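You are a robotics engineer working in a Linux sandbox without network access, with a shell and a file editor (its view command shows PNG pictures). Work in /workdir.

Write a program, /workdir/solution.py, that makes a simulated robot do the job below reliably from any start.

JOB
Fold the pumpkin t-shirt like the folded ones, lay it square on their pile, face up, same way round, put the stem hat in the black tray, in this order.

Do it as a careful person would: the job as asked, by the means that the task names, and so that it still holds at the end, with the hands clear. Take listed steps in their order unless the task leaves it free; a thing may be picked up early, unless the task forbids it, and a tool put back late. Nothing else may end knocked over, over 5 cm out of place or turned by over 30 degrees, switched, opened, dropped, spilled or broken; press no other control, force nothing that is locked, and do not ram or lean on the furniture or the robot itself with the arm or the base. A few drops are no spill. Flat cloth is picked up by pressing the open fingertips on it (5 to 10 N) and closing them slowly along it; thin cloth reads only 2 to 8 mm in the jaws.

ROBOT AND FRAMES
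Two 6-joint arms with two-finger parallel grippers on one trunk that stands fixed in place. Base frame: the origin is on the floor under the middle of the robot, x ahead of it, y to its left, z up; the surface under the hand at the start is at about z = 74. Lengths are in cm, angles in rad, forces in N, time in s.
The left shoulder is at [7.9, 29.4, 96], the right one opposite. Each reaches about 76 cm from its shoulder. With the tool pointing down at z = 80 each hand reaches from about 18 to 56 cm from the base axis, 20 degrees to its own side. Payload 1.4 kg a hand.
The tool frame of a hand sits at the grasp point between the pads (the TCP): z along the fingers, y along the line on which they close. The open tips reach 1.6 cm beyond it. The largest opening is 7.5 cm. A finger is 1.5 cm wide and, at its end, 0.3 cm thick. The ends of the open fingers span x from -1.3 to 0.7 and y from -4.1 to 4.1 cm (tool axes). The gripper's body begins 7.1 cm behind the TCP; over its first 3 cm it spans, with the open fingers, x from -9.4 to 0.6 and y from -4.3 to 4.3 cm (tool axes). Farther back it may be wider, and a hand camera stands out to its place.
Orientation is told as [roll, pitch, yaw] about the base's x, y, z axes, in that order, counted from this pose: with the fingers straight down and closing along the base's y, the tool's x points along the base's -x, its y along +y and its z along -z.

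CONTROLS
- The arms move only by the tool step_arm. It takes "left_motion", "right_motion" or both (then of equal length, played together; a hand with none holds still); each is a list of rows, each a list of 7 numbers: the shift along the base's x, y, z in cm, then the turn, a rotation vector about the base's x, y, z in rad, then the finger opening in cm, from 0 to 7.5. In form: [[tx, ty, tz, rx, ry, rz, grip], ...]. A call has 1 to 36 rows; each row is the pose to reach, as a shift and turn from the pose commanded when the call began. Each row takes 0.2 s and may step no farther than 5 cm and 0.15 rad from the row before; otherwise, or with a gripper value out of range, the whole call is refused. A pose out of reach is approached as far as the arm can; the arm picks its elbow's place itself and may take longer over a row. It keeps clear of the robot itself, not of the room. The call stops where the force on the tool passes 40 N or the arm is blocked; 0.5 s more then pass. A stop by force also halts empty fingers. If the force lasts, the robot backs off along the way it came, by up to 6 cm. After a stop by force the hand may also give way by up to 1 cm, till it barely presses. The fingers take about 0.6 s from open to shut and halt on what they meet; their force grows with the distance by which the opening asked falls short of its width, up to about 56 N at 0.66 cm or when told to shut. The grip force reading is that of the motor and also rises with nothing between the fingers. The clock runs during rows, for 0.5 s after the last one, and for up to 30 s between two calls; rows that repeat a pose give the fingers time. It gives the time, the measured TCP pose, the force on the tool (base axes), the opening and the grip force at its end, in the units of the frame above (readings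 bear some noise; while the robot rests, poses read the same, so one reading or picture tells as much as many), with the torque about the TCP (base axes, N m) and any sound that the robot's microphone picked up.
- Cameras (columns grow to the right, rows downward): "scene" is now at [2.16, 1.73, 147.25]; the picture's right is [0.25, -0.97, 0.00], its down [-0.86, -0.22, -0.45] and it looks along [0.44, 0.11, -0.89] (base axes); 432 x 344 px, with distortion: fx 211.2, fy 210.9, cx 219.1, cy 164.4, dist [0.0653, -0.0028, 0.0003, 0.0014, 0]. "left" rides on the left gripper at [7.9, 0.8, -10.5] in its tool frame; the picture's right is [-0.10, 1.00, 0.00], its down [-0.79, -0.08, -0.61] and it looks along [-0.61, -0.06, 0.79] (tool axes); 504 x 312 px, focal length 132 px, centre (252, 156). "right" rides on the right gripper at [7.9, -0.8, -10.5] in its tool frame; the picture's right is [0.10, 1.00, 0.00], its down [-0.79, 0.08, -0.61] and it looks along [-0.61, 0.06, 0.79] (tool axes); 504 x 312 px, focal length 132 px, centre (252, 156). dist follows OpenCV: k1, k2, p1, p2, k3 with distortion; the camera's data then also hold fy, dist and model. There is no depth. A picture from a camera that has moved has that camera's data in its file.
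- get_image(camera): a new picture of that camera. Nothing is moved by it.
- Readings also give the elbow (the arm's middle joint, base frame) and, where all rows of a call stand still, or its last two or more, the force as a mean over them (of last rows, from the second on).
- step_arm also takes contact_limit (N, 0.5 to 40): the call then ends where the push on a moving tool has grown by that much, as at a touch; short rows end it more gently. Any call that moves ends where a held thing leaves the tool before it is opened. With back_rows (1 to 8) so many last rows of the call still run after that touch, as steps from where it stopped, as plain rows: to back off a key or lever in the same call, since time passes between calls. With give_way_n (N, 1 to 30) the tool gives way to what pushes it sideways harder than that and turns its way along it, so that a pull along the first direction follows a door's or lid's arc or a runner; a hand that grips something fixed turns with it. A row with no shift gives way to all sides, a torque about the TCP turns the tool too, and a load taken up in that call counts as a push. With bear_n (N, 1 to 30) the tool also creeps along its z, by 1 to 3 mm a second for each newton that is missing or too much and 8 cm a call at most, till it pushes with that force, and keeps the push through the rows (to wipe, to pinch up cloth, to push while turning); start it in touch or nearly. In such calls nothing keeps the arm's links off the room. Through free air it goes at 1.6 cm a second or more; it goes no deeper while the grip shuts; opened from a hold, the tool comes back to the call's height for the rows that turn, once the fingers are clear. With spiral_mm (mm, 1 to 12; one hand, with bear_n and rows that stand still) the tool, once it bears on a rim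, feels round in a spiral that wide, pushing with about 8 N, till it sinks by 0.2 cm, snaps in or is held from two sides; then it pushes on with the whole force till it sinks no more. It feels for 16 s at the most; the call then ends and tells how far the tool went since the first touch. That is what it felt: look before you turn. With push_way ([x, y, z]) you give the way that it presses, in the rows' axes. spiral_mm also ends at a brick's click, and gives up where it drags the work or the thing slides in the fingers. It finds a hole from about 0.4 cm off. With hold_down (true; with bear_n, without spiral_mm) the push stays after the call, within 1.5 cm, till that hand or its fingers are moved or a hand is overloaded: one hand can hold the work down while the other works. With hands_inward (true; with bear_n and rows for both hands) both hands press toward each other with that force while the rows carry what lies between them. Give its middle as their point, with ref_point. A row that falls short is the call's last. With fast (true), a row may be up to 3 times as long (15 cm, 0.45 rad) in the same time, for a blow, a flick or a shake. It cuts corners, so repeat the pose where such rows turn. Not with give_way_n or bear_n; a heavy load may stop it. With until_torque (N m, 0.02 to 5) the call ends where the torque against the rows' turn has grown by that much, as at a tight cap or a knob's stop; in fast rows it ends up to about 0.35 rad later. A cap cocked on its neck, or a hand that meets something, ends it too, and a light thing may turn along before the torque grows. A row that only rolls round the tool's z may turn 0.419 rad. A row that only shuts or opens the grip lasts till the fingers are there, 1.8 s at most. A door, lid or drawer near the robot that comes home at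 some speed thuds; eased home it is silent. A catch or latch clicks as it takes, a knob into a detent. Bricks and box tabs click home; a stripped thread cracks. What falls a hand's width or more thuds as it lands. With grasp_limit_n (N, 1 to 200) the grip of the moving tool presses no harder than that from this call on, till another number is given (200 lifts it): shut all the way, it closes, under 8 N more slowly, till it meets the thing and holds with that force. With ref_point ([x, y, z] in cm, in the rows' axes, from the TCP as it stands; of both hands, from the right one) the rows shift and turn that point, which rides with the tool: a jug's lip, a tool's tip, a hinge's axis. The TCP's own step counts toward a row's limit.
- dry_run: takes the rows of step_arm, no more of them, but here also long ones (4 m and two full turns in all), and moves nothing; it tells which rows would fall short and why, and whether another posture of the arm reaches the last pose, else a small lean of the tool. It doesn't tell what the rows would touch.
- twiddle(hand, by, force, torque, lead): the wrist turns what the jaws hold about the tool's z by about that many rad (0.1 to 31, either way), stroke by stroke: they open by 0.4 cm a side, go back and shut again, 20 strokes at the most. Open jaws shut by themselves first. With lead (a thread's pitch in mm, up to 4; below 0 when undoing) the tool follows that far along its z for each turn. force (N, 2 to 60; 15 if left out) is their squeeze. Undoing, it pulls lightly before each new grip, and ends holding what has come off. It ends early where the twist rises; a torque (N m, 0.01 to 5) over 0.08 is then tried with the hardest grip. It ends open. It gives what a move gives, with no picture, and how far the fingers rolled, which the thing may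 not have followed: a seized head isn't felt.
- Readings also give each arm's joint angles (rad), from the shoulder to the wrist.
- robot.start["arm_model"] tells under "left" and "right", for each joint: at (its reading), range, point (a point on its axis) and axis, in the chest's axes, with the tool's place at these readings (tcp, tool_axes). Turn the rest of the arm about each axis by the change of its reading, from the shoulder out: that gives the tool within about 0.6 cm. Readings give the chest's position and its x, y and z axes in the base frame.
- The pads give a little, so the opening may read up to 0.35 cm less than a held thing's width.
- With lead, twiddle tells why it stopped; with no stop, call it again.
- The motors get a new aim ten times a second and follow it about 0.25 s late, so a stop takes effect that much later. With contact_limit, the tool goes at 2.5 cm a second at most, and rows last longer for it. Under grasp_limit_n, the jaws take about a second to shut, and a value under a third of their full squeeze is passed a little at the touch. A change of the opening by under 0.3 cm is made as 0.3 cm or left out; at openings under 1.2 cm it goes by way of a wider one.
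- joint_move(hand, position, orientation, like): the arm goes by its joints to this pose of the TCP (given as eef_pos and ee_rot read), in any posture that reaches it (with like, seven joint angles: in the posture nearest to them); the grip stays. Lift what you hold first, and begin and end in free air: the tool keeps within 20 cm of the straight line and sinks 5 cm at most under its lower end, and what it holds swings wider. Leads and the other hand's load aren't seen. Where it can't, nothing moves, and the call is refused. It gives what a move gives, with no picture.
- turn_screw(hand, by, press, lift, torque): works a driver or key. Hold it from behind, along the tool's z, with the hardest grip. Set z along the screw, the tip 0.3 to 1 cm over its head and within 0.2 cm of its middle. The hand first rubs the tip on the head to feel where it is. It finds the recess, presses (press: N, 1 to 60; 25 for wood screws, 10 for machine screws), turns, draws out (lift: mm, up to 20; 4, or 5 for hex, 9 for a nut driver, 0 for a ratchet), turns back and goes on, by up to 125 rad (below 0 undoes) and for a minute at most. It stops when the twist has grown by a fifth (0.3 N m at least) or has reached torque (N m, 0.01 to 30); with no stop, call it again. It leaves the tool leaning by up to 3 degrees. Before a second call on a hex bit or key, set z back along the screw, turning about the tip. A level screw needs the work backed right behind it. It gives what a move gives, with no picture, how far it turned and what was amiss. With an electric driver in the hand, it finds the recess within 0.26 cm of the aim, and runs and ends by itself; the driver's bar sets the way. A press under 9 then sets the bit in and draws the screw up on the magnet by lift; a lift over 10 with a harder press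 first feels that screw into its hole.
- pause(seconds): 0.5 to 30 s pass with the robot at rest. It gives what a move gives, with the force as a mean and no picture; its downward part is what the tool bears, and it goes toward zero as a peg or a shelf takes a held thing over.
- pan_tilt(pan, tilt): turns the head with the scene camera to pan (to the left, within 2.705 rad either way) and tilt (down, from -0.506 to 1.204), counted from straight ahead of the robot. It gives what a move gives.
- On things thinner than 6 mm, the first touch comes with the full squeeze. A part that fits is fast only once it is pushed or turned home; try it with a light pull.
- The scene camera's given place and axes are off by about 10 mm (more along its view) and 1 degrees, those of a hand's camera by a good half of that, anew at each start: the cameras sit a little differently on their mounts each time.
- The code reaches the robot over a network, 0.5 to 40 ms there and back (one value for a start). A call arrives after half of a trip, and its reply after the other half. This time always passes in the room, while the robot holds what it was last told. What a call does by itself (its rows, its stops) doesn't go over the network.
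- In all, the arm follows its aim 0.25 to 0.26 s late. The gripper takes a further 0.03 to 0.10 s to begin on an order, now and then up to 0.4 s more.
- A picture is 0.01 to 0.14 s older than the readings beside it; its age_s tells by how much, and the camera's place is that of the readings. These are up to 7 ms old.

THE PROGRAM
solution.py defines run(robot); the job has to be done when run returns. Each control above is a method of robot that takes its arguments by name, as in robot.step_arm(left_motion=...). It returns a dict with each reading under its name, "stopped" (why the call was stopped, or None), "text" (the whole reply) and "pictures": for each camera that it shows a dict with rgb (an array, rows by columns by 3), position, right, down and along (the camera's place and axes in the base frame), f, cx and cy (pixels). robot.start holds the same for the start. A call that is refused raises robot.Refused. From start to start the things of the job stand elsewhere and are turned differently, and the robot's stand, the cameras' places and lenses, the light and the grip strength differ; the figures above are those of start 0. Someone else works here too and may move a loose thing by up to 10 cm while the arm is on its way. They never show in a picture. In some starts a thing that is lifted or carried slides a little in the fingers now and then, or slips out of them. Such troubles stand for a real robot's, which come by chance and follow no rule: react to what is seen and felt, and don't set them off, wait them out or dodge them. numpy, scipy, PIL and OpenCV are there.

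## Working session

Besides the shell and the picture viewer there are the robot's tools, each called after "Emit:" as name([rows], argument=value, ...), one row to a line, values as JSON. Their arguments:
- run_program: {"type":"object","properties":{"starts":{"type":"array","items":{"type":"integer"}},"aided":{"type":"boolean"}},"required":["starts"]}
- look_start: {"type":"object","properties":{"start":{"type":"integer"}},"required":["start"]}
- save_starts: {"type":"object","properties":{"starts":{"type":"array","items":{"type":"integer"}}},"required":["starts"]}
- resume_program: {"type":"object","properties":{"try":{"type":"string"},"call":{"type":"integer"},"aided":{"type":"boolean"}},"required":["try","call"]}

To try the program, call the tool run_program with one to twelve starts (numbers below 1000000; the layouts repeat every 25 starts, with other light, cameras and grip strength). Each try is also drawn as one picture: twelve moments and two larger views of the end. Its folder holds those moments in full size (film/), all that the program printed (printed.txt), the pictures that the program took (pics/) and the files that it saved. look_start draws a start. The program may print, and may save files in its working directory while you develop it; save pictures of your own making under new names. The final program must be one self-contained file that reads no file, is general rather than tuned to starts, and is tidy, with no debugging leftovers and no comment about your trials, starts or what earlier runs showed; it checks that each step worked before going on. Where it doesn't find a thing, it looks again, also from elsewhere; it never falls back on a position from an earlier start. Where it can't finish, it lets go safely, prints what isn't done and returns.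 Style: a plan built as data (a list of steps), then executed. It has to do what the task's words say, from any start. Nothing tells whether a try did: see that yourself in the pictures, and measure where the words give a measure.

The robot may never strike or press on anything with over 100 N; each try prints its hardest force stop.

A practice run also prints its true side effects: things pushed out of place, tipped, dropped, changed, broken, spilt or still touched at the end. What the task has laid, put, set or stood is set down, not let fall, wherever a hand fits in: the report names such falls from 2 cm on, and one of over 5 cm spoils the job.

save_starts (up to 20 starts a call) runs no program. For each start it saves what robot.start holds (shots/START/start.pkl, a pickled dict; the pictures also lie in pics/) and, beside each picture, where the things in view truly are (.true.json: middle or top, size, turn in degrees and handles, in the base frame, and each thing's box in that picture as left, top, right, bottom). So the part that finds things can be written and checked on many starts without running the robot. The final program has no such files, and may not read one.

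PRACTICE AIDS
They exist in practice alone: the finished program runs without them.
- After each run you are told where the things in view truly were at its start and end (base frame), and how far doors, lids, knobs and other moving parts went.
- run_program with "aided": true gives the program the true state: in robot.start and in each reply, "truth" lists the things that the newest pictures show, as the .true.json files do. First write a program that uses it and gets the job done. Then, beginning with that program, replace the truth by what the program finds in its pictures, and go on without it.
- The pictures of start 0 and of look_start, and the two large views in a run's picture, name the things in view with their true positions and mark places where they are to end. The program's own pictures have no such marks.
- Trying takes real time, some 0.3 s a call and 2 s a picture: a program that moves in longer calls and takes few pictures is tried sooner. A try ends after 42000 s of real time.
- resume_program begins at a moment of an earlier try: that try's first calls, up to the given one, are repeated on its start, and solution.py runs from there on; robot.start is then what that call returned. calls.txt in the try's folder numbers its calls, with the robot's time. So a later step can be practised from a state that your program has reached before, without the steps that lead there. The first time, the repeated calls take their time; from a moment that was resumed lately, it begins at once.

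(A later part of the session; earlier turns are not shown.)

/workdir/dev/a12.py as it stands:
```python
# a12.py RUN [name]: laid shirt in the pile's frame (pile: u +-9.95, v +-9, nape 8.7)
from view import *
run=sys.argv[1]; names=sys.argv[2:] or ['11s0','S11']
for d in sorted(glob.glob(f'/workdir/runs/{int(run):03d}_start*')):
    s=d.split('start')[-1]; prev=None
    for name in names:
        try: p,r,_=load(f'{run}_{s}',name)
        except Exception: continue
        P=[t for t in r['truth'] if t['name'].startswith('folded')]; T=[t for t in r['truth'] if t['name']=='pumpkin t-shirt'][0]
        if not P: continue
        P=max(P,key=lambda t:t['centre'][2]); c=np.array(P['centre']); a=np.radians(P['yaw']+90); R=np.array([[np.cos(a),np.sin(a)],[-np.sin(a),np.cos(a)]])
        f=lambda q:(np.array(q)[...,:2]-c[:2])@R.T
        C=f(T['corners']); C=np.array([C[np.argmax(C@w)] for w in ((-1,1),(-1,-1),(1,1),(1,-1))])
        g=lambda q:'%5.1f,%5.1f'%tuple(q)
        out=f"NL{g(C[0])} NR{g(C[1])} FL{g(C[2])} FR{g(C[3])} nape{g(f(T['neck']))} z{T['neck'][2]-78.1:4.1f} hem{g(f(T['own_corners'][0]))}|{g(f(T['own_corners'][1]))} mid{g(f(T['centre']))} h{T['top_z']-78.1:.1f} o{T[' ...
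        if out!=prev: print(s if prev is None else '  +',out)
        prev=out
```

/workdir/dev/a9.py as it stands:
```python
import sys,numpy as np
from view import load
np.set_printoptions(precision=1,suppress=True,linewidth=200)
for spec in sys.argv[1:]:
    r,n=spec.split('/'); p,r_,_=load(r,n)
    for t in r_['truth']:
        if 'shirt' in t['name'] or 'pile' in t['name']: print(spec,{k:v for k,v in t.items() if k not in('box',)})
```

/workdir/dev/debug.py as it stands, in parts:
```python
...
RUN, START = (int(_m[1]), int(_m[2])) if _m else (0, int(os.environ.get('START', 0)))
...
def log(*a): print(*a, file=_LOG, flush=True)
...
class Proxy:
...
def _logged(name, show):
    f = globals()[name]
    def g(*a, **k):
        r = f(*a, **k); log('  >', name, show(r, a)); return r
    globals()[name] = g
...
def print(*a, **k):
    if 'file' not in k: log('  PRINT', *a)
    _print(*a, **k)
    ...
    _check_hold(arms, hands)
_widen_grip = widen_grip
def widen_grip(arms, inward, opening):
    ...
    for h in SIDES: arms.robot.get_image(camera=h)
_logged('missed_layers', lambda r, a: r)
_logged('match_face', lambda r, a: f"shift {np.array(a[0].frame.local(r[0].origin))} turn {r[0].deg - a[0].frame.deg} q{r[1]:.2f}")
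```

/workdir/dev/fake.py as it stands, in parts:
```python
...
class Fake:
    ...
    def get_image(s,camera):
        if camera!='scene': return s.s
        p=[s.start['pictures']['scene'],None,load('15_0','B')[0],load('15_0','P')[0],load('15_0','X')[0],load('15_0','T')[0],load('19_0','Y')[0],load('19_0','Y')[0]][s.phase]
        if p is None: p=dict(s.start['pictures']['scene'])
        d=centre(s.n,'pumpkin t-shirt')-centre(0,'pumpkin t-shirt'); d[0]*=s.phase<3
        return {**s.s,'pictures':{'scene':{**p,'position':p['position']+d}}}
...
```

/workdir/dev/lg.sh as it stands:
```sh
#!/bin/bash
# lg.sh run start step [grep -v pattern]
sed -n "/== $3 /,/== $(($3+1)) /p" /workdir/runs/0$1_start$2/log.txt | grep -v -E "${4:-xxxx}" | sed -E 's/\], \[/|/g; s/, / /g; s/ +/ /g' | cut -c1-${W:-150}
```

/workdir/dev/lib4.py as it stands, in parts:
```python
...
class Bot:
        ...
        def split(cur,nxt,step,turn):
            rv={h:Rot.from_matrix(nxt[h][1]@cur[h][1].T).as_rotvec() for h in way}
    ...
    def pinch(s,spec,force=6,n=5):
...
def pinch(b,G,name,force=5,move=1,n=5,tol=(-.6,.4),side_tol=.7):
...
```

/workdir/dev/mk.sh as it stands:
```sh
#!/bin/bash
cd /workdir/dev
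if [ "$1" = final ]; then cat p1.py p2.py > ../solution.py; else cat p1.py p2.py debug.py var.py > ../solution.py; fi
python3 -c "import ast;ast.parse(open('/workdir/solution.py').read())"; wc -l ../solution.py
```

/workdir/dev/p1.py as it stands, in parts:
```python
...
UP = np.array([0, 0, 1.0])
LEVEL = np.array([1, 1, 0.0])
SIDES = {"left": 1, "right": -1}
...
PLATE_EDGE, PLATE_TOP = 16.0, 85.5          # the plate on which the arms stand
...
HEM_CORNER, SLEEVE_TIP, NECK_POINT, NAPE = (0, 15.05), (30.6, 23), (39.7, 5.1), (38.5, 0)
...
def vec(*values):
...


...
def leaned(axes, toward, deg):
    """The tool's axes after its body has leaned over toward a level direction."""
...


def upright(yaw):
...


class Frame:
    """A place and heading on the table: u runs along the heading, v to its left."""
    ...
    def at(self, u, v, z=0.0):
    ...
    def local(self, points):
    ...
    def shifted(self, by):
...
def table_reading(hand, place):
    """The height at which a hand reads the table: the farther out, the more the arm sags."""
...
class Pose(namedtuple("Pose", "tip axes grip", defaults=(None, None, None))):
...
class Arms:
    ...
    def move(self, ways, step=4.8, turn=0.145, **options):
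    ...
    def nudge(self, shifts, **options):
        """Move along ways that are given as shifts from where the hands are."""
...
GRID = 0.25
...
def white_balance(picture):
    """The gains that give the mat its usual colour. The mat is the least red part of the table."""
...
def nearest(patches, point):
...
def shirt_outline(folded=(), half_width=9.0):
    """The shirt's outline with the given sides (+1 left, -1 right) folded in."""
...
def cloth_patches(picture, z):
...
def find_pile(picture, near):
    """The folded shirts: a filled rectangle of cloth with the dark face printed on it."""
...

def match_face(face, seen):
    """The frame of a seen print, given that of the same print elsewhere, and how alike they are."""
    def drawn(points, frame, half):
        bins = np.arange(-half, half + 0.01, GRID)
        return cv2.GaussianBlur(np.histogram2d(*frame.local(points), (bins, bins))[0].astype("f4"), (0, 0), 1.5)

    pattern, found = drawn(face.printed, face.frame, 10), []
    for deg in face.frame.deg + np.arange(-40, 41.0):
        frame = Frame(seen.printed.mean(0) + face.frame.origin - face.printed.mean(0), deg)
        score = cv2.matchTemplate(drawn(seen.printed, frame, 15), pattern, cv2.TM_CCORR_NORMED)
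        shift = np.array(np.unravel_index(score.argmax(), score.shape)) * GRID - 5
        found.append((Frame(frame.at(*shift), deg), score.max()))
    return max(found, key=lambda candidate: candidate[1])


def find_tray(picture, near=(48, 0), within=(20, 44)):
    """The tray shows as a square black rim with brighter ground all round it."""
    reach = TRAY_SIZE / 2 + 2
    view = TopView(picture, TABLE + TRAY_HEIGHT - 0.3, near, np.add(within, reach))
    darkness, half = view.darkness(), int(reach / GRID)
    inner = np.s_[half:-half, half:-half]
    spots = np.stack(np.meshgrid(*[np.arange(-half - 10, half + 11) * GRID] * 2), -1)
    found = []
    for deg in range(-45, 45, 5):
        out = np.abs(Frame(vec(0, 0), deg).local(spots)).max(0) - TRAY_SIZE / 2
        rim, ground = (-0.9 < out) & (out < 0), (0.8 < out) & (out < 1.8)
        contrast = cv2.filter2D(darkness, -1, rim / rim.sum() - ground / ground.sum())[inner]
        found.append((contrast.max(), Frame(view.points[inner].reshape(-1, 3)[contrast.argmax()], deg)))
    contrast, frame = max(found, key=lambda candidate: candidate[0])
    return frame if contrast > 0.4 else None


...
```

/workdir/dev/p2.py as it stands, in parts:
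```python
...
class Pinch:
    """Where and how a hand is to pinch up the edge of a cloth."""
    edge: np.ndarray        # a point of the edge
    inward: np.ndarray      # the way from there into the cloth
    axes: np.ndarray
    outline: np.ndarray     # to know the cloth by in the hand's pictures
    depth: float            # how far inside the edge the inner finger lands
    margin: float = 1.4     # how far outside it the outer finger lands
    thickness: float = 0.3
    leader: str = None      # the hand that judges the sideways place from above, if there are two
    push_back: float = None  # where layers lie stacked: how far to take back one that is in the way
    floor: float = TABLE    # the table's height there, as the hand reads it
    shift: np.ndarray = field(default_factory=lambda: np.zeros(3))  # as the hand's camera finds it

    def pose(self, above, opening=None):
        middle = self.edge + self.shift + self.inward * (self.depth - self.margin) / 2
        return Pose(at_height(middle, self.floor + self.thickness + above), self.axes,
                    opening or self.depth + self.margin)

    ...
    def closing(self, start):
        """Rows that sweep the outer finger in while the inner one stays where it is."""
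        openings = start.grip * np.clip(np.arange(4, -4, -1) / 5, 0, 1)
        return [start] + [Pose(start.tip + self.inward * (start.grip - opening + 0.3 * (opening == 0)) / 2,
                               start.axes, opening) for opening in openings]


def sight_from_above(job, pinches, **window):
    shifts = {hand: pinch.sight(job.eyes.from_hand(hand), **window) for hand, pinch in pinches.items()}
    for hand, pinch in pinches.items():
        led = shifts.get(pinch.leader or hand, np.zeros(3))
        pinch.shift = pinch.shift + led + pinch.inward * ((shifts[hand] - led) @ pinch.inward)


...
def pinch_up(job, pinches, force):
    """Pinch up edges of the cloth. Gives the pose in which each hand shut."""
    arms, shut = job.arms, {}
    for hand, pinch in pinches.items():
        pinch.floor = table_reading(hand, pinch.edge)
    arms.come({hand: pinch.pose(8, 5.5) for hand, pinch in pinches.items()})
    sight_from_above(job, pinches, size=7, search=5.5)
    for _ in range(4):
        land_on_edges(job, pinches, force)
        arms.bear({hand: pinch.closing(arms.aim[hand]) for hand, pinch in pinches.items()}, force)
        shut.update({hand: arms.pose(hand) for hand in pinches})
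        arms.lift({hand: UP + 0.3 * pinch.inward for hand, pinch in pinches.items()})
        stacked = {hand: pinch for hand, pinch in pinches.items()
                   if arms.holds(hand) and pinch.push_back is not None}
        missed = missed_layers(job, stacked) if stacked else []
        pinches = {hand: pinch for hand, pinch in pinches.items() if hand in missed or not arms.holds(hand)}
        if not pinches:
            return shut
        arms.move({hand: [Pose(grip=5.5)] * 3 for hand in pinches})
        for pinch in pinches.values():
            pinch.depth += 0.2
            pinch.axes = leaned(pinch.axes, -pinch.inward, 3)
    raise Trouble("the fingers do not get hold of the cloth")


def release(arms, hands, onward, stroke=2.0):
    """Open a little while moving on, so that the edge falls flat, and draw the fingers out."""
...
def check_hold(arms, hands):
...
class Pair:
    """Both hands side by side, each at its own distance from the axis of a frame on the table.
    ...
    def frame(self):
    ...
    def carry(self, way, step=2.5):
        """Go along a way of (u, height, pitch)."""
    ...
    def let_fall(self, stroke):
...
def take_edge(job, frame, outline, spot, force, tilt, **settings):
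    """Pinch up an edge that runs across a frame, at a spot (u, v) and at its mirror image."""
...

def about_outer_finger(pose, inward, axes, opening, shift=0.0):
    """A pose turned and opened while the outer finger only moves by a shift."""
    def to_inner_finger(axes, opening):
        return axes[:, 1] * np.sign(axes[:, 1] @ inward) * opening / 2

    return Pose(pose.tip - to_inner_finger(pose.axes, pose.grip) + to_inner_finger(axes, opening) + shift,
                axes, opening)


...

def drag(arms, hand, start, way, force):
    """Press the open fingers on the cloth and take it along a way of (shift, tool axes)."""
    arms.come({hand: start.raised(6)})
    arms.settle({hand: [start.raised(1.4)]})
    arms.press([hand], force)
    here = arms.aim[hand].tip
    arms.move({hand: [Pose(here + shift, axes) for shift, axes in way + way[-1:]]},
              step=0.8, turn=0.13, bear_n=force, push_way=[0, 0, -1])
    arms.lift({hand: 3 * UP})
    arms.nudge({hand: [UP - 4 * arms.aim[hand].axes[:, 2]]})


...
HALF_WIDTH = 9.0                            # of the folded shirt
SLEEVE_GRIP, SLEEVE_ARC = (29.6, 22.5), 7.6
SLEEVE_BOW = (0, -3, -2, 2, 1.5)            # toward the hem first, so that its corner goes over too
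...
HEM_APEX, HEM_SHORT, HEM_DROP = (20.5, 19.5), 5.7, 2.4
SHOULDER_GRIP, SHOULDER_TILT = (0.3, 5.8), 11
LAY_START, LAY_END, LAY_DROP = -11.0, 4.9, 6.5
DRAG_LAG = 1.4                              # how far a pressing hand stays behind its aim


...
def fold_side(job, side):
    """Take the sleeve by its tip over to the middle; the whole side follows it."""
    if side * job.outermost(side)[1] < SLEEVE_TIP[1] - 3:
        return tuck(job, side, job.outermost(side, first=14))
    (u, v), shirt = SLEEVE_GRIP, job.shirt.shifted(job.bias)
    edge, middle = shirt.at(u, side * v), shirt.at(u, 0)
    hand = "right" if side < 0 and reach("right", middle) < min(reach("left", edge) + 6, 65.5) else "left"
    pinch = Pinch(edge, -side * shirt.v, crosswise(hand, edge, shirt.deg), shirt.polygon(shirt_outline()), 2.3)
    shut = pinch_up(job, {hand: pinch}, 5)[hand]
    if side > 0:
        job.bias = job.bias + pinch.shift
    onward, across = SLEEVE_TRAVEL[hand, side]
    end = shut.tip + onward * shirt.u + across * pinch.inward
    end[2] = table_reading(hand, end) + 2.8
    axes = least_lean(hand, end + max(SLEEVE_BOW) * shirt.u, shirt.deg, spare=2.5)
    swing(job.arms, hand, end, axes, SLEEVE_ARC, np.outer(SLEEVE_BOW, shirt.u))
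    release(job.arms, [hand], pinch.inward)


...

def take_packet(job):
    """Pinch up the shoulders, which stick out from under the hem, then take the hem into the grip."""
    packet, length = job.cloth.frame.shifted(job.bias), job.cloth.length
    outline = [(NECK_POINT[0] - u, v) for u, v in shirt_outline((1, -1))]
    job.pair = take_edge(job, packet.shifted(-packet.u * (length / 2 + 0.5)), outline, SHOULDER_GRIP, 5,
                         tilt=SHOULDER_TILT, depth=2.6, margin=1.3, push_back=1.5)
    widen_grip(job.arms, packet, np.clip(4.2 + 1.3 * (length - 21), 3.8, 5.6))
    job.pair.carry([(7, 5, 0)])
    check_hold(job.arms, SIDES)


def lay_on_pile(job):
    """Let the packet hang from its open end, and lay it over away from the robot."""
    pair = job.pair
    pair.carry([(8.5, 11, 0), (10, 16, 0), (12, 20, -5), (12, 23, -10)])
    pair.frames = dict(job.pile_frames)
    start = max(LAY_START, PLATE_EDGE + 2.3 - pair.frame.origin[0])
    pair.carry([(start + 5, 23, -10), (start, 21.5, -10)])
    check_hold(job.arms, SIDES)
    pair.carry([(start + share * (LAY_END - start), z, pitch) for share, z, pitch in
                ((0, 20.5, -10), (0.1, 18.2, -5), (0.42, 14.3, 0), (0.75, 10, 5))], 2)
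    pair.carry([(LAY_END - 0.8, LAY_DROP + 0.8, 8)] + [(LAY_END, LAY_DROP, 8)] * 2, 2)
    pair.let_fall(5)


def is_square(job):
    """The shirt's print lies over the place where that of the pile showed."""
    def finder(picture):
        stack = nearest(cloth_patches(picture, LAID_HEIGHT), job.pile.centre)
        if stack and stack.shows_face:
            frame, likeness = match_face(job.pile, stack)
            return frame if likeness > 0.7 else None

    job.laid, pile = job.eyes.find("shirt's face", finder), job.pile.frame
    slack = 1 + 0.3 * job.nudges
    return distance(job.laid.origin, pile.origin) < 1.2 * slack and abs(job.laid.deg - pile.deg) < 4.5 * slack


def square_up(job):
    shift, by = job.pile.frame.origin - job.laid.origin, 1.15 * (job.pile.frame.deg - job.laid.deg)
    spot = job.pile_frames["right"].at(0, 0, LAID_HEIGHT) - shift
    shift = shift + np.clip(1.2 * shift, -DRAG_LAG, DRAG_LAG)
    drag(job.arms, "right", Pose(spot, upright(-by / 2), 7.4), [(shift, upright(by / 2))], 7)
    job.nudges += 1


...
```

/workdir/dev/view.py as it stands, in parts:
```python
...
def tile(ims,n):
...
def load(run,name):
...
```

View /workdir/v/o.png

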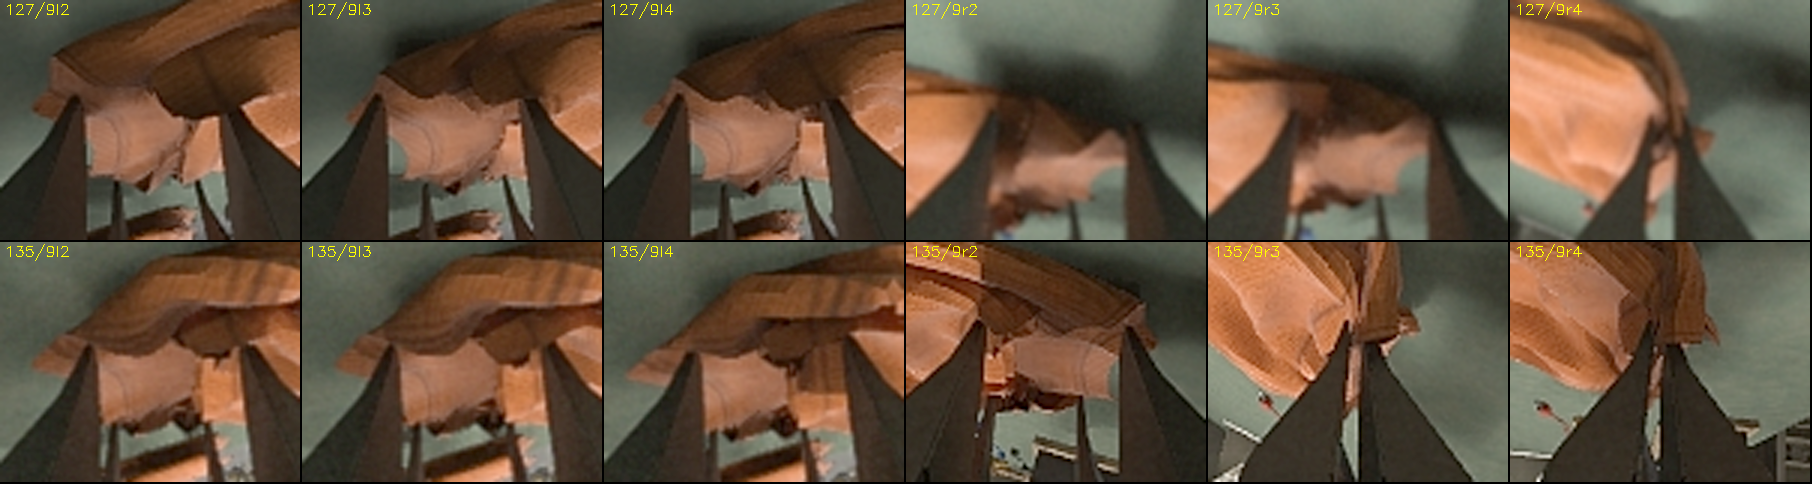

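```bash
cd /workdir/dev; cat > a13.py <<'E'
# a13.py RUN: hanging packet and pre-release state in the pile's frame
from view import *
from scipy.spatial.transform import Rotation as Rot
run=sys.argv[1]
for d in sorted(glob.glob(f'/workdir/runs/{int(run):03d}_start*')):
    s=d.split('start')[-1]
    try: r=load(f'{run}_{s}','S0')[1]
    except Exception: continue
    P=max([t for t in r['truth'] if t['name'].startswith('folded')],key=lambda t:t['centre'][2]); c=np.array([*P['centre'][:2],78.1]); a=np.radians(P['yaw']+90); R=np.array([[np.cos(a),np.sin(a),0],[-np.sin(a),np.cos(a),0],[0,0,1]])
    f=lambda q:(np.array(q)-c)@R.T; g=lambda q:'%5.1f,%5.1f,%4.1f'%tuple(q)
    for name in sys.argv[2:] or ['10l0','10l1']:
        try: p,r,l=load(f'{run}_{s}',name)
        except Exception: continue
        T=[t for t in r['truth'] if t['name']=='pumpkin t-shirt'][0]
        tips=[f(np.array(l[h+'_eef_pos'])+Rot.from_euler('xyz',l[h+'_ee_rot']).apply([0,0,-1.6])) for h in ('left','right')]
        C=f(T['corners']); C=C[np.argsort(C[:,0]+C[:,2])]
        print(s,name,'L',g(tips[0]),'R',g(tips[1]),'| low',g(C[0]),'|',g(C[1]),'| mid',g(f(T['centre'])),'| nape',g(f(T['neck'])),'top %.1f'%(T['top_z']-78.1))
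E
python3 a13.py 27 | grep -v "^126"; python3 a9.py 27_127/10l0 | cut -c1-600
```

```text
125 10l0 L -11.0,  3.8,19.0 R -10.2, -5.6,18.7 | low  -4.2,  7.6, 6.1 |  -6.3,-10.4, 8.3 | mid  -9.0, -0.2,12.7 | nape -11.4,  1.2,19.0 top 21.8
125 10l1 L   3.6,  3.2, 3.5 R   3.7, -6.1, 2.8 | low  -5.6,  8.7, 0.6 |  -6.2,-10.4, 1.4 | mid   0.3, -0.4, 1.7 | nape   3.3,  0.5, 4.3 top 6.1
127 10l0 L -10.3,  3.6,18.2 R  -9.7, -7.6,18.4 | low  -6.3,  8.3, 4.4 |  -5.6, -9.6, 4.1 | mid  -9.0, -0.8,10.2 | nape -11.5, -1.5,16.3 top 19.3
127 10l1 L   3.8,  4.6, 3.7 R   4.3, -6.4, 2.7 | low  -7.8,  9.0, 1.5 |  -7.0, -9.2, 2.2 | mid  -1.0, -0.1, 1.7 | nape   2.7, -0.6, 3.2 top 4.6
128 10l0 L -11.5,  3.4,19.5 R -11.0, -8.1,18.2 | low -12.3,-10.1, 7.2 | -11.9, 10.2, 8.0 | mid -10.3, -0.9,11.2 | nape -13.9, -1.5,17.8 top 21.1
128 10l1 L   4.4,  4.1, 3.6 R   4.7, -7.5, 2.9 | low  -6.0,-10.2, 1.7 |  -3.9, 10.2, 0.6 | mid  -0.5, -1.0, 2.1 | nape   2.3, -1.2, 4.2 top 6.0
129 10l0 L  -9.0,  5.7,18.7 R  -9.7, -5.0,18.7 | low  -4.8, -8.9, 6.1 | -11.1, -8.6,18.9 | mid  -9.0, -0.9,12.9 | nape -11.6,  0.6,18.8 top 21.7
129 10l1 L   4.9,  5.7, 3.5 R   4.0, -4.8, 2.7 | low  -8.1,  7.9, 0.8 |  -7.4, -8.1, 0.9 | mid  -0.7,  0.1, 1.7 | nape   2.7,  0.9, 4.0 top 6.1
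130 10l0 L  -9.2,  7.8,18.1 R  -9.2, -5.9,19.0 | low  -6.5, -8.8, 6.8 |  -3.1,  6.0, 4.9 | mid  -8.4,  0.3,11.5 | nape -12.3,  3.2,17.8 top 21.0
130 10l1 L   4.6,  7.8, 3.3 R   4.3, -6.1, 2.7 | low  -8.0, -7.4, 2.6 |  -6.4,  8.8, 1.7 | mid  -0.6,  0.7, 1.9 | nape   3.6,  2.7, 4.8 top 6.8
132 10l0 L -11.3,  4.4,18.7 R  -9.8, -6.6,18.7 | low  -5.8,  7.8, 5.9 |  -7.3,-10.0,12.0 | mid  -9.3, -0.3,11.7 | nape -12.6,  1.0,19.2 top 20.2
132 10l1 L   4.3,  4.6, 3.2 R   5.7, -6.8, 2.8 | low  -7.6, -9.2, 1.1 |  -6.7,  9.1, 2.4 | mid   0.3, -0.2, 1.5 | nape   4.5,  1.3, 5.4 top 7.1
133 10l0 L -12.2,  4.9,18.1 R -11.1, -5.9,18.5 | low  -8.3,-11.7, 8.8 |  -4.5,  5.0, 5.7 | mid -10.5, -2.0,12.1 | nape -13.2, -0.3,18.9 top 21.3
133 10l1 L   3.7,  5.5, 3.7 R   4.8, -5.0, 2.7 | low  -7.3, -9.2, 0.7 |  -6.1,  8.2, 1.2 | mid  -0.2, -0.8, 1.7 | nape   3.7,  0.4, 4.6 top 5.4
134 10l0 L  -9.5,  4.1,18.6 R  -9.7, -6.8,18.2 | low  -4.8,  7.1, 6.7 |  -5.6, -9.0,14.2 | mid  -8.8, -0.9,13.2 | nape -12.6, -1.2,17.6 top 21.4
134 10l1 L   4.1,  4.5, 3.0 R   4.0, -6.5, 2.8 | low  -4.9,  7.3, 0.2 |  -5.4, -9.5, 1.0 | mid   0.6, -0.8, 1.9 | nape   1.4, -0.9, 4.0 top 5.5
135 10l0 L -11.2,  6.3,18.3 R -11.7, -4.7,18.3 | low  -8.6, -8.0, 4.6 |  -6.5,  8.3, 5.7 | mid -10.8,  0.9,11.4 | nape -13.4, -0.2,16.8 top 20.0
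135 10l1 L   4.4,  6.1, 3.7 R   4.2, -4.7, 2.8 | low -10.1, -6.4, 1.1 |  -7.5, 10.3, 0.5 | mid  -1.4,  1.2, 1.5 | nape   2.0, -0.2, 2.7 top 5.2
136 10l0 L -12.1,  5.4,18.2 R -11.6, -6.6,18.4 | low  -8.6, -7.0, 3.7 |  -5.6, 10.6, 5.1 | mid -10.1,  1.5,12.0 | nape -13.2,  1.5,19.1 top 21.2
136 10l1 L   3.6,  4.6, 3.7 R   4.0, -7.1, 2.7 | low  -8.4, -6.2, 0.5 |  -5.5, 10.9,-0.9 | mid   0.0,  1.2, 1.7 | nape   2.8,  0.2, 5.1 top 6.5
27_127/10l0 {'name': 'pumpkin t-shirt', 'centre': [19.5, -22.6, 88.3], 'corners': [[22.1, -13.4, 82.5], [17.5, -14.5, 88.9], [18.7, -30.9, 89.0], [23.1, -31.3, 82.2]], 'top_z': 97.4, 'own_corners': [[18.7, -18.2, 95.1], [19.0, -27.2, 96.2], [18.6, -18.5, 90.3], [18.9, -26.3, 91.3]], 'lies_open': 0.1, 'neck': [17.0, -23.3, 94.4]}
27_127/10l0 {'name': 'folded pumpkin t-shirt', 'centre': [28.5, -21.6, 77.0], 'size': [18.0, 19.9, 2.0], 'yaw': -89.0, 'tilt': 0, 'foot_top_z': [76.0, 78.1]}
27_127/10l0 {'name': 'folded pumpkin t-shirt', 'centre': [29.2, -22.2, 75.0], 'size': [18.0, 19.9, 2.0], 'yaw': -91.0, 'tilt': 0, 'foot_top_z': [73.7, 76.2]}
```

```bash
cd /workdir/dev; W=150 ./lg.sh 27 125 11 "rise|park|come" | cut -c1-150 | head -24; cat t2.py | head -30; grep -c . t2.py
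```

```text
== 11 set it square on the pile (call 180) bias [-2.2 -1.3]
182 pic 11s0 [[40.1 -9.4 75.8|40.7 -22.0 77.7|33.9 -12.6 79.7|31.0 -16.0 78.5]] [40.3 -14.1 76.2] 81.9
 > match_face shift [-0.92 1.44] turn -1.0 q0.77
184 [228] drag r[27.2 -15.2 83.3][1 0 -1] F[-1 0 0] o7.35/0 
185 [230] press r[27.2 -15.2 80.9][1 0 -1] F[-1 -1 1] o7.35/0 
186 [232] press r[27.1 -15.1 78.8][1 0 -1] F[0 -2 6] o7.35/0 
187 [234] drag r[28.1 -16.9 78.7][3 2 0] F[-2 3 7] o7.33/0 
188 [235] lift r[27.8 -16.9 81.7][0 1 0] F[0 0 0] o7.35/0 
189 [236] drag r[27.8 -17. 86.7][0 1 0] F[-1 -1 -2] o7.35/0 
191 pic 11s1 [[39.9 -9.3 75.7|40.9 -22.2 76.7|34.2 -13.2 79.8|31.5 -16.7 78.5]] [40.3 -14.4 75.9] 82.0
 > match_face shift [4.86 1.78] turn 0.0 q0.86
193 [244] drag r[33.1 -15. 83.5][1 0 0] F[2 0 0] o7.37/0 
194 [246] press r[33.1 -14.9 81.1][1 0 0] F[-1 0 1] o7.37/0 
195 [248] press r[33.1 -14.9 78.8][1 0 0] F[0 0 4] o7.39/0 
196 [251] drag r[31.4 -15.9 78.8][5 -9 0] F[4 2 9] o7.35/0 
197 [252] lift r[31.4 -16. 82. ][0 0 0] F[-2 -1 -1] o7.37/0 
198 [253] drag r[31.3 -16.1 86.5][0 1 0] F[0 0 -1] o7.37/0 
200 pic 11s2 [[40.2 -9.9 76.4|40.6 -22.6 77.1|33.3 -13.9 79.8|30.9 -17.0 78.5]] [40.1 -15.3 76.5] 82.1
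 > match_face shift [3.39 1.05] turn -1.0 q0.75
202 [262] drag r[31.5 -15.6 83.3][0 0 0] F[1 0 0] o7.39/0 
203 [264] press r[31.5 -15.6 80.9][0 0 -1] F[0 0 1] o7.39/0 
204 [266] press r[31.5 -15.5 78.7][0 0 -1] F[0 0 4] o7.39/0 
205 [268] drag r[30.8 -15.8 78.8][4 -8 0] F[5 2 10] o7.35/0 
206 [269] lift r[30.9 -15.8 82.1][0 -1 1] F[0 0 1] o7.39/0 
from view import *
import p1; from p1 import *
def pic(spec,n):
    p,r,_=load(spec,n); return {**p,'rgb':(p['rgb']*white_balance(p)).astype('f4')},r
ims=[]
for spec in sys.argv[1:]:
    p0,r=pic(spec,'S8'); P=[t for t in r['truth'] if t['name'].startswith('folded')][0]
    pile=find_pile(p0,vec(*P['centre'])); p,r=pic(spec,'S9'); T=[t for t in r['truth'] if t['name']=='pumpkin t-shirt'][0]
    st=nearest(cloth_patches(p,7.7),pile.centre); f,q=match_face(pile,st)
    print(spec,'pile deg',pile.frame.deg,'true',P['yaw']+90,'shift',np.round(pile.frame.local(f.origin),1),'turn',f.deg-pile.frame.deg,'q',round(float(q),2),'nape pred',np.round(f.at(9.9,0)[:2]-pile.frame.at(9.9,0)[:2],1),'true',np.round(np.array(T['neck'][:2])-Frame(vec(*P['centre']),P['yaw']+90).at(8.7,0)[:2],1))
    im=np.zeros((240,240,3),'u1')
    for pts,fr,c in((pile.printed,pile.frame,1),(st.printed,f,2)):
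        u,v=fr.local(pts); 
        for a,b in zip(u,v): im[int(120-a*8):int(120-a*8)+2,int(120-b*8):int(120-b*8)+2,c]=255
    ims.append(im)
cv2.imwrite('/workdir/v/o.png',tile(ims,8))
16
```

```bash
cd /workdir/dev; python3 - <<'E'
import re
s=open('p2.py').read()
def rep(a,b):
    global s
    assert s.count(a)==1,(s.count(a),a)
    s=s.replace(a,b)
rep("""    thickness: float = 0.3
    leader""","""    thickness: float = 0.3
    rocking: float = 0.0    # degrees a cm of closing, to keep the outer finger down beside a stack
    leader""")
rep("""        openings = start.grip * np.clip(np.arange(4, -4, -1) / 5, 0, 1)
        return [start] + [Pose(start.tip + self.inward * (start.grip - opening + 0.3 * (opening == 0)) / 2,
                               start.axes, opening) for opening in openings]
""","""        count = np.ceil(start.grip / 0.8)
        sweeps = start.grip * np.clip(np.arange(count + 4) / count, 0, 1)
        return [Pose(start.tip + self.inward * (sweep + 0.3 * (sweep == start.grip)) / 2,
                     leaned(start.axes, -self.inward, self.rocking * sweep), start.grip - sweep)
                for sweep in sweeps]
""")
rep("""        for pinch in pinches.values():
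            pinch.depth += 0.2
            pinch.axes = leaned(pinch.axes, -pinch.inward, 3)
""","""        for hand, pinch in pinches.items():
            pinch.depth += 0.2
            pinch.axes = leaned(pinch.axes, -pinch.inward, 3 if hand in missed else -2)
""")
rep("opening or self.depth + self.margin)","opening or min(self.depth + self.margin, 7.5))")
a=s.index("def about_outer_finger"); b=s.index("def drag(")
s=s[:a]+s[b:]
rep('''def drag(arms, hand, start, way, force):
    """Press the open fingers on the cloth and take it along a way of (shift, tool axes)."""''','''def drag(arms, hand, start, way, force, catch_ups=0):
    """Press the open fingers on the cloth and take it along a way of (shift, tool axes)."""''')
rep('''    here = arms.aim[hand].tip
    arms.move({hand: [Pose(here + shift, axes) for shift, axes in way + way[-1:]]},
              step=0.8, turn=0.13, bear_n=force, push_way=[0, 0, -1])
''','''    here, goal = arms.aim[hand].tip, arms.pose(hand).tip + way[-1][0]
    pressing = {"step": 0.8, "turn": 0.13, "bear_n": force, "push_way": [0, 0, -1]}
    arms.move({hand: [Pose(here + shift, axes) for shift, axes in way + way[-1:]]}, **pressing)
    for _ in range(catch_ups):
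        behind = (goal - arms.pose(hand).tip) * LEVEL
        if np.linalg.norm(behind) > 0.4:
            arms.nudge({hand: [behind] * 2}, **pressing)
''')
rep("SLEEVE_GRIP, SLEEVE_ARC = (29.6, 22.5), 7.6","SLEEVE_GRIP, SLEEVE_ARC, SLEEVE_DROP = (29.6, 22.5), 6.8, {1: 2.8, -1: 3.8}")
rep("end[2] = table_reading(hand, end) + 2.8","end[2] = table_reading(hand, end) + SLEEVE_DROP[side]")
rep("release(job.arms, [hand], pinch.inward)","release(job.arms, [hand], pinch.inward, 3.5)")
rep("SHOULDER_GRIP, SHOULDER_TILT = (0.3, 5.8), 11","SHOULDER_GRIP, SHOULDER_MARGIN = (0.3, 5.8), 0.0")
rep("LAY_START, LAY_END, LAY_DROP = -11.0, 4.9, 6.5\nDRAG_LAG = 1.4                              # how far a pressing hand stays behind its aim\n","LAY_START, LAY_END, LAY_DROP = -12.3, 5.0, 6.5\n")
a=s.index("def take_packet"); b=s.index("def is_square")
s=s[:a]+'''def take_packet(job):
    """Gather the shoulders, which stick out from under the hem, into one grip with the hem."""
    packet, length = job.cloth.frame.shifted(job.bias), job.cloth.length
    outline = [(NECK_POINT[0] - u, v) for u, v in shirt_outline((1, -1))]
    depth = np.clip(6.4 + 0.9 * (length - 21), 5.4, 7.2)
    job.pair = take_edge(job, packet.shifted(-packet.u * (length / 2 + 0.5)), outline, SHOULDER_GRIP, 6,
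                         tilt=24 - 2.5 * (depth + SHOULDER_MARGIN), rocking=2.5, depth=depth,
                         margin=SHOULDER_MARGIN, push_back=1.5)
    job.pair.carry([(8, 5, 0)])
    check_hold(job.arms, SIDES)


def lay_on_pile(job):
    """Let the packet hang from its open end, and lay it over away from the robot."""
    pair = job.pair
    pair.carry([(9.5, 11, 0), (11, 16, 0), (12, 20, -5), (12, 22, -5)])
    pair.frames = dict(job.pile_frames)
    start = max(LAY_START, PLATE_EDGE + 2.3 - pair.frame.origin[0])
    pair.carry([(start + 5, 22, -5), (start, 21, -3)])
    check_hold(job.arms, SIDES)
    pair.carry([(start + share * (LAY_END - start), z, pitch) for share, z, pitch in
                ((0, 17.5, 3), (0.15, 16.2, 3), (0.45, 14, 3), (0.77, 10, 5))], 2)
    pair.carry([(LAY_END - 0.8, LAY_DROP + 0.8, 8)] + [(LAY_END, LAY_DROP, 8)] * 2, 2)
    pair.let_fall(5)


'''+s[b:]
rep("""    shift = shift + np.clip(1.2 * shift, -DRAG_LAG, DRAG_LAG)
    drag(job.arms, "right", Pose(spot, upright(-by / 2), 7.4), [(shift, upright(by / 2))], 7)
""","""    drag(job.arms, "right", Pose(spot, upright(-by / 2), 7.4), [(shift, upright(by / 2))], 4, catch_ups=3)
""")
open('p2.py','w').write(s)
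d=open('debug.py').read()
a=d.index("_widen_grip = widen_grip"); b=d.index("_logged('missed_layers'")
open('debug.py','w').write(d[:a]+d[b:])
E
cat > t2.py <<'E'
from view import *
import p1; from p1 import *
def pic(spec,n):
    p,r,_=load(spec,n); return {**p,'rgb':(p['rgb']*white_balance(p)).astype('f4')},r
ims=[]
for spec in sys.argv[1:]:
  p0,r=pic(spec,'S8'); P=[t for t in r['truth'] if t['name'].startswith('folded')][0]
  pile=find_pile(p0,vec(*P['centre']))
  for name in os.environ.get('N','11s0,11s2').split(','):
    try: p,r=pic(spec,name)
    except Exception: continue
    T=[t for t in r['truth'] if t['name']=='pumpkin t-shirt'][0]
    st=nearest(cloth_patches(p,7.7),pile.centre)
    if not st.shows_face: print(spec,'no face'); continue
    f,q=match_face(pile,st)
    print(spec,name,'pile deg',pile.frame.deg,'true',P['yaw']+90,'shift',np.round(pile.frame.local(f.origin),1),'turn',f.deg-pile.frame.deg,'q',round(float(q),2),'true mid',np.round(Frame(vec(*P['centre']),P['yaw']+90).local(T['centre']),1))
    im=np.zeros((200,200,3),'u1')
    for pts,fr,c in((pile.printed,pile.frame,1),(st.printed,f,2)):
        u,v=fr.local(pts); 
        for a,b in zip(u,v): im[int(80-a*7):int(80-a*7)+2,int(100-b*7):int(100-b*7)+2,c]=255
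    cv2.putText(im,spec+'/'+name,(2,12),0,.4,(255,255,255),1); ims.append(im)
cv2.imwrite('/workdir/v/o.png',tile(ims,8))
E
python3 t2.py 27_{125,126,127,128,129,130,132,133,134,135,136}
```

```text
27_125 11s0 pile deg -2.0 true 1.0 shift [-1.   1.4] turn 0.0 q 0.77 true mid [3.6 1.6]
27_125 11s2 pile deg -2.0 true 1.0 shift [3.6 1. ] turn -4.0 q 0.75 true mid [3.2 0.6]
27_126 no face
27_126 no face
27_127 11s0 pile deg 0.0 true 1.0 shift [-0.4  0.5] turn -3.0 q 0.8 true mid [-0.8  0. ]
27_128 11s0 pile deg -1.0 true 0.0 shift [ 3.1 -0.8] turn 6.0 q 0.87 true mid [-0.3 -1. ]
27_128 11s2 pile deg -1.0 true 0.0 shift [ 2.6 -0.8] turn 5.0 q 0.89 true mid [-0.6 -0.9]
27_129 11s0 pile deg -1.0 true -2.0 shift [-1.   0.5] turn 2.0 q 0.95 true mid [-0.2  0.1]
27_130 11s0 pile deg 2.0 true 1.0 shift [-0.4  1.3] turn 1.0 q 0.84 true mid [-0.5  0.7]
27_132 11s0 pile deg 3.0 true 3.0 shift [1.3 0.5] turn 1.0 q 0.83 true mid [ 0.7 -0.1]
27_133 11s0 pile deg 8.0 true 5.0 shift [0.9 0.2] turn -1.0 q 0.76 true mid [ 0.3 -0.7]
27_134 11s0 pile deg 1.0 true 1.0 shift [ 2.  -1.4] turn 0.0 q 0.8 true mid [ 1.4 -0.8]
27_135 11s0 pile deg 0.0 true 1.0 shift [-0.8  2.3] turn -10.0 q 0.96 true mid [-1.2  1.2]
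27_135 11s2 pile deg 0.0 true 1.0 shift [0.3 0.6] turn -5.0 q 0.91 true mid [-0.4  0. ]
27_136 11s0 pile deg 4.0 true 5.0 shift [1.2 1.2] turn -8.0 q 0.94 true mid [0.6 1.2]
27_136 11s2 pile deg 4.0 true 5.0 shift [0.9 0.5] turn -5.0 q 0.9 true mid [0.3 0.8]
```

View /workdir/v/o.png

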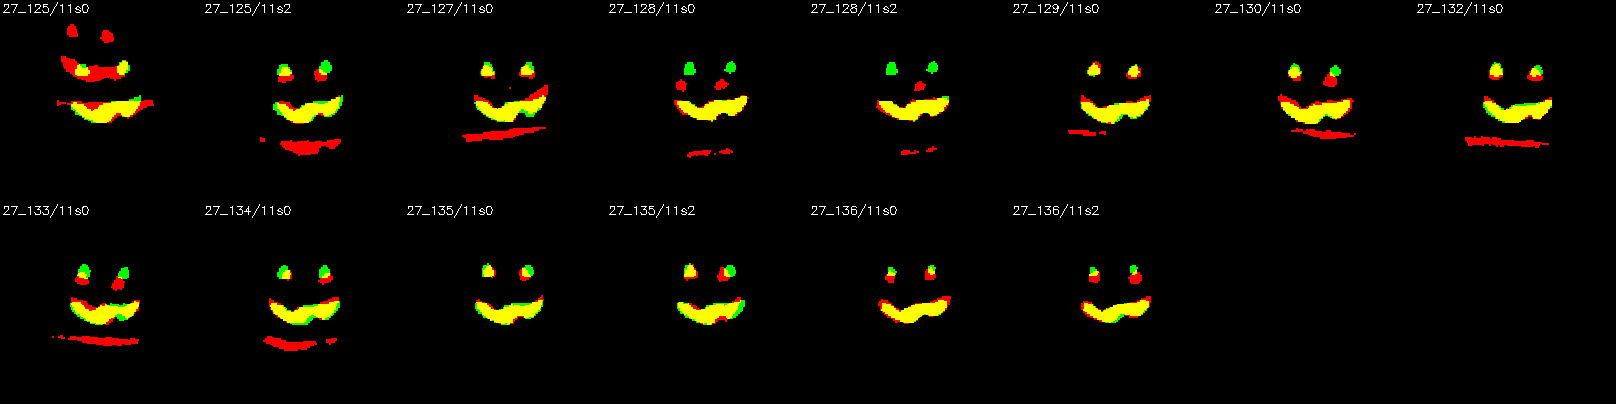

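```bash
cd /workdir/dev; python3 - <<'E'
s=open('p1.py').read()
a=s.index("def match_face"); b=s.index("def find_tray")
s=s[:a]+'''def match_face(face, seen):
    """The frame of a seen print, given that of the same print elsewhere, and how alike they are."""
    def drawn(points, frame, margin):
        bins = [np.arange(min(along) - margin, max(along) + margin, GRID)
                for along in face.frame.local(face.printed)]
        return cv2.GaussianBlur(np.histogram2d(*frame.local(points), bins)[0].astype("f4"), (0, 0), 2)

    pattern, found = drawn(face.printed, face.frame, 1), []
    for deg in face.frame.deg + np.arange(-40, 41.0):
        frame = Frame(seen.printed.mean(0) + face.frame.origin - face.printed.mean(0), deg)
        score = cv2.matchTemplate(drawn(seen.printed, frame, 7), pattern, cv2.TM_CCORR_NORMED)
        shift = np.array(np.unravel_index(score.argmax(), score.shape)) * GRID - 6
        found.append((Frame(frame.at(*shift), deg), score.max()))
    return max(found, key=lambda candidate: candidate[1])


'''+s[b:]
open('p1.py','w').write(s)
E
N=11s0 python3 t2.py 27_{125,127,128,129,130,132,133,134,135,136}
```

```text
27_125 11s0 pile deg -2.0 true 1.0 shift [4.6 2.7] turn -8.0 q 0.9 true mid [3.6 1.6]
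27_127 11s0 pile deg 0.0 true 1.0 shift [-0.4  0.3] turn 3.0 q 0.94 true mid [-0.8  0. ]
27_128 11s0 pile deg -1.0 true 0.0 shift [ 3.  -0.6] turn 5.0 q 0.89 true mid [-0.3 -1. ]
27_129 11s0 pile deg -1.0 true -2.0 shift [-0.8  0.5] turn 0.0 q 0.98 true mid [-0.2  0.1]
27_130 11s0 pile deg 2.0 true 1.0 shift [-0.4  1.4] turn 2.0 q 0.92 true mid [-0.5  0.7]
27_132 11s0 pile deg 3.0 true 3.0 shift [1.3 0.5] turn 1.0 q 0.96 true mid [ 0.7 -0.1]
27_133 11s0 pile deg 8.0 true 5.0 shift [0.9 0.2] turn 0.0 q 0.89 true mid [ 0.3 -0.7]
27_134 11s0 pile deg 1.0 true 1.0 shift [ 2.  -1.4] turn 0.0 q 0.94 true mid [ 1.4 -0.8]
27_135 11s0 pile deg 0.0 true 1.0 shift [-1.   2.3] turn -11.0 q 0.96 true mid [-1.2  1.2]
27_136 11s0 pile deg 4.0 true 5.0 shift [1.2 1.2] turn -6.0 q 0.96 true mid [0.6 1.2]
```

```bash
cd /workdir/dev; cat > var.py <<'E'
_i = START % 25
SHOULDER_MARGIN = (0.0, 0.6)[_i % 2]
_r = _i % 3
if _i // 6: SLEEVE_DROP = {1: 2.8, -1: 2.8}
log('  > variant margin', SHOULDER_MARGIN, 'release', _r, 'drop', SLEEVE_DROP)
_let_fall = Pair.let_fall
def let_fall(self, stroke):
    if stroke < 5 or _r == 0: return _let_fall(self, stroke)
    arms, dip = self.arms, (0, 0.8, 1.5)[_r]
    arms.robot.get_image(camera='left')
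    way = [(0.3, 0, 1.5, 0), (0.8, -dip / 3, 2.5, 2), (2, -dip, 2.5, 8), (7, -dip, 2.5, 18), (7.5, 2, 2.5, 18)]
    paths = {hand: [Pose(arms.aim[hand].tip + on * self.frame.u + up * UP, leaned(arms.aim[hand].axes, -self.frame.u, back), grip) for on, up, grip, back in way] for hand in SIDES}
    arms.move({h: p[:4] for h, p in paths.items()}, step=1.5)
    arms.robot.get_image(camera='left')
    arms.move({h: [p[4], Pose(p[4].tip - 4 * p[4].axes[:, 2])] for h, p in paths.items()}, step=1.5)
    arms.nudge({hand: [6 * side * self.frame.v + 3 * UP - 3 * self.frame.u] for hand, side in SIDES.items()})
Pair.let_fall = let_fall
E
./mk.sh; python3 fake.py 8 10 2>&1 | tail -4; grep -E "PRINT|variant|let_fall" /tmp/f/log.txt | cut -c1-160; cp p1.py old_p1_28.py; cp p2.py old_p2_28.py; cp var.py old_var_28.py
```

```text
1342 ../solution.py
8 t 201
10 t 199
  > variant margin 0.0 release 1 drop {1: 2.8, -1: 2.8}
80 [88] let_fall l[38.9 29.8 85.1][0 -33 -90] F[-1 0 0] o2.5/0 r[38.7 -1.4 85.7][0 -33 90] F[0 0 0] o2.5/0 
133 [154] let_fall l[40.7 -11.8 80.6][12 -32 -92] F[-1 0 0] o2.5/0 r[41.6 -25.3 80. ][-12 -32 100] F[0 0 0] o2.5/0 
135 [155] let_fall l[40.4 -9.6 86.7][12 -32 -92] F[-1 0 0] o2.5/0 r[41.7 -27.5 86.1][-12 -32 100] F[0 0 0] o2.5/0 
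136 [156] let_fall l[37. -3.8 89.7][12 -32 -92] F[-1 0 0] o2.5/0 r[39.1 -33.7 89.1][-11 -31 98] F[0 0 0] o2.5/0 
```

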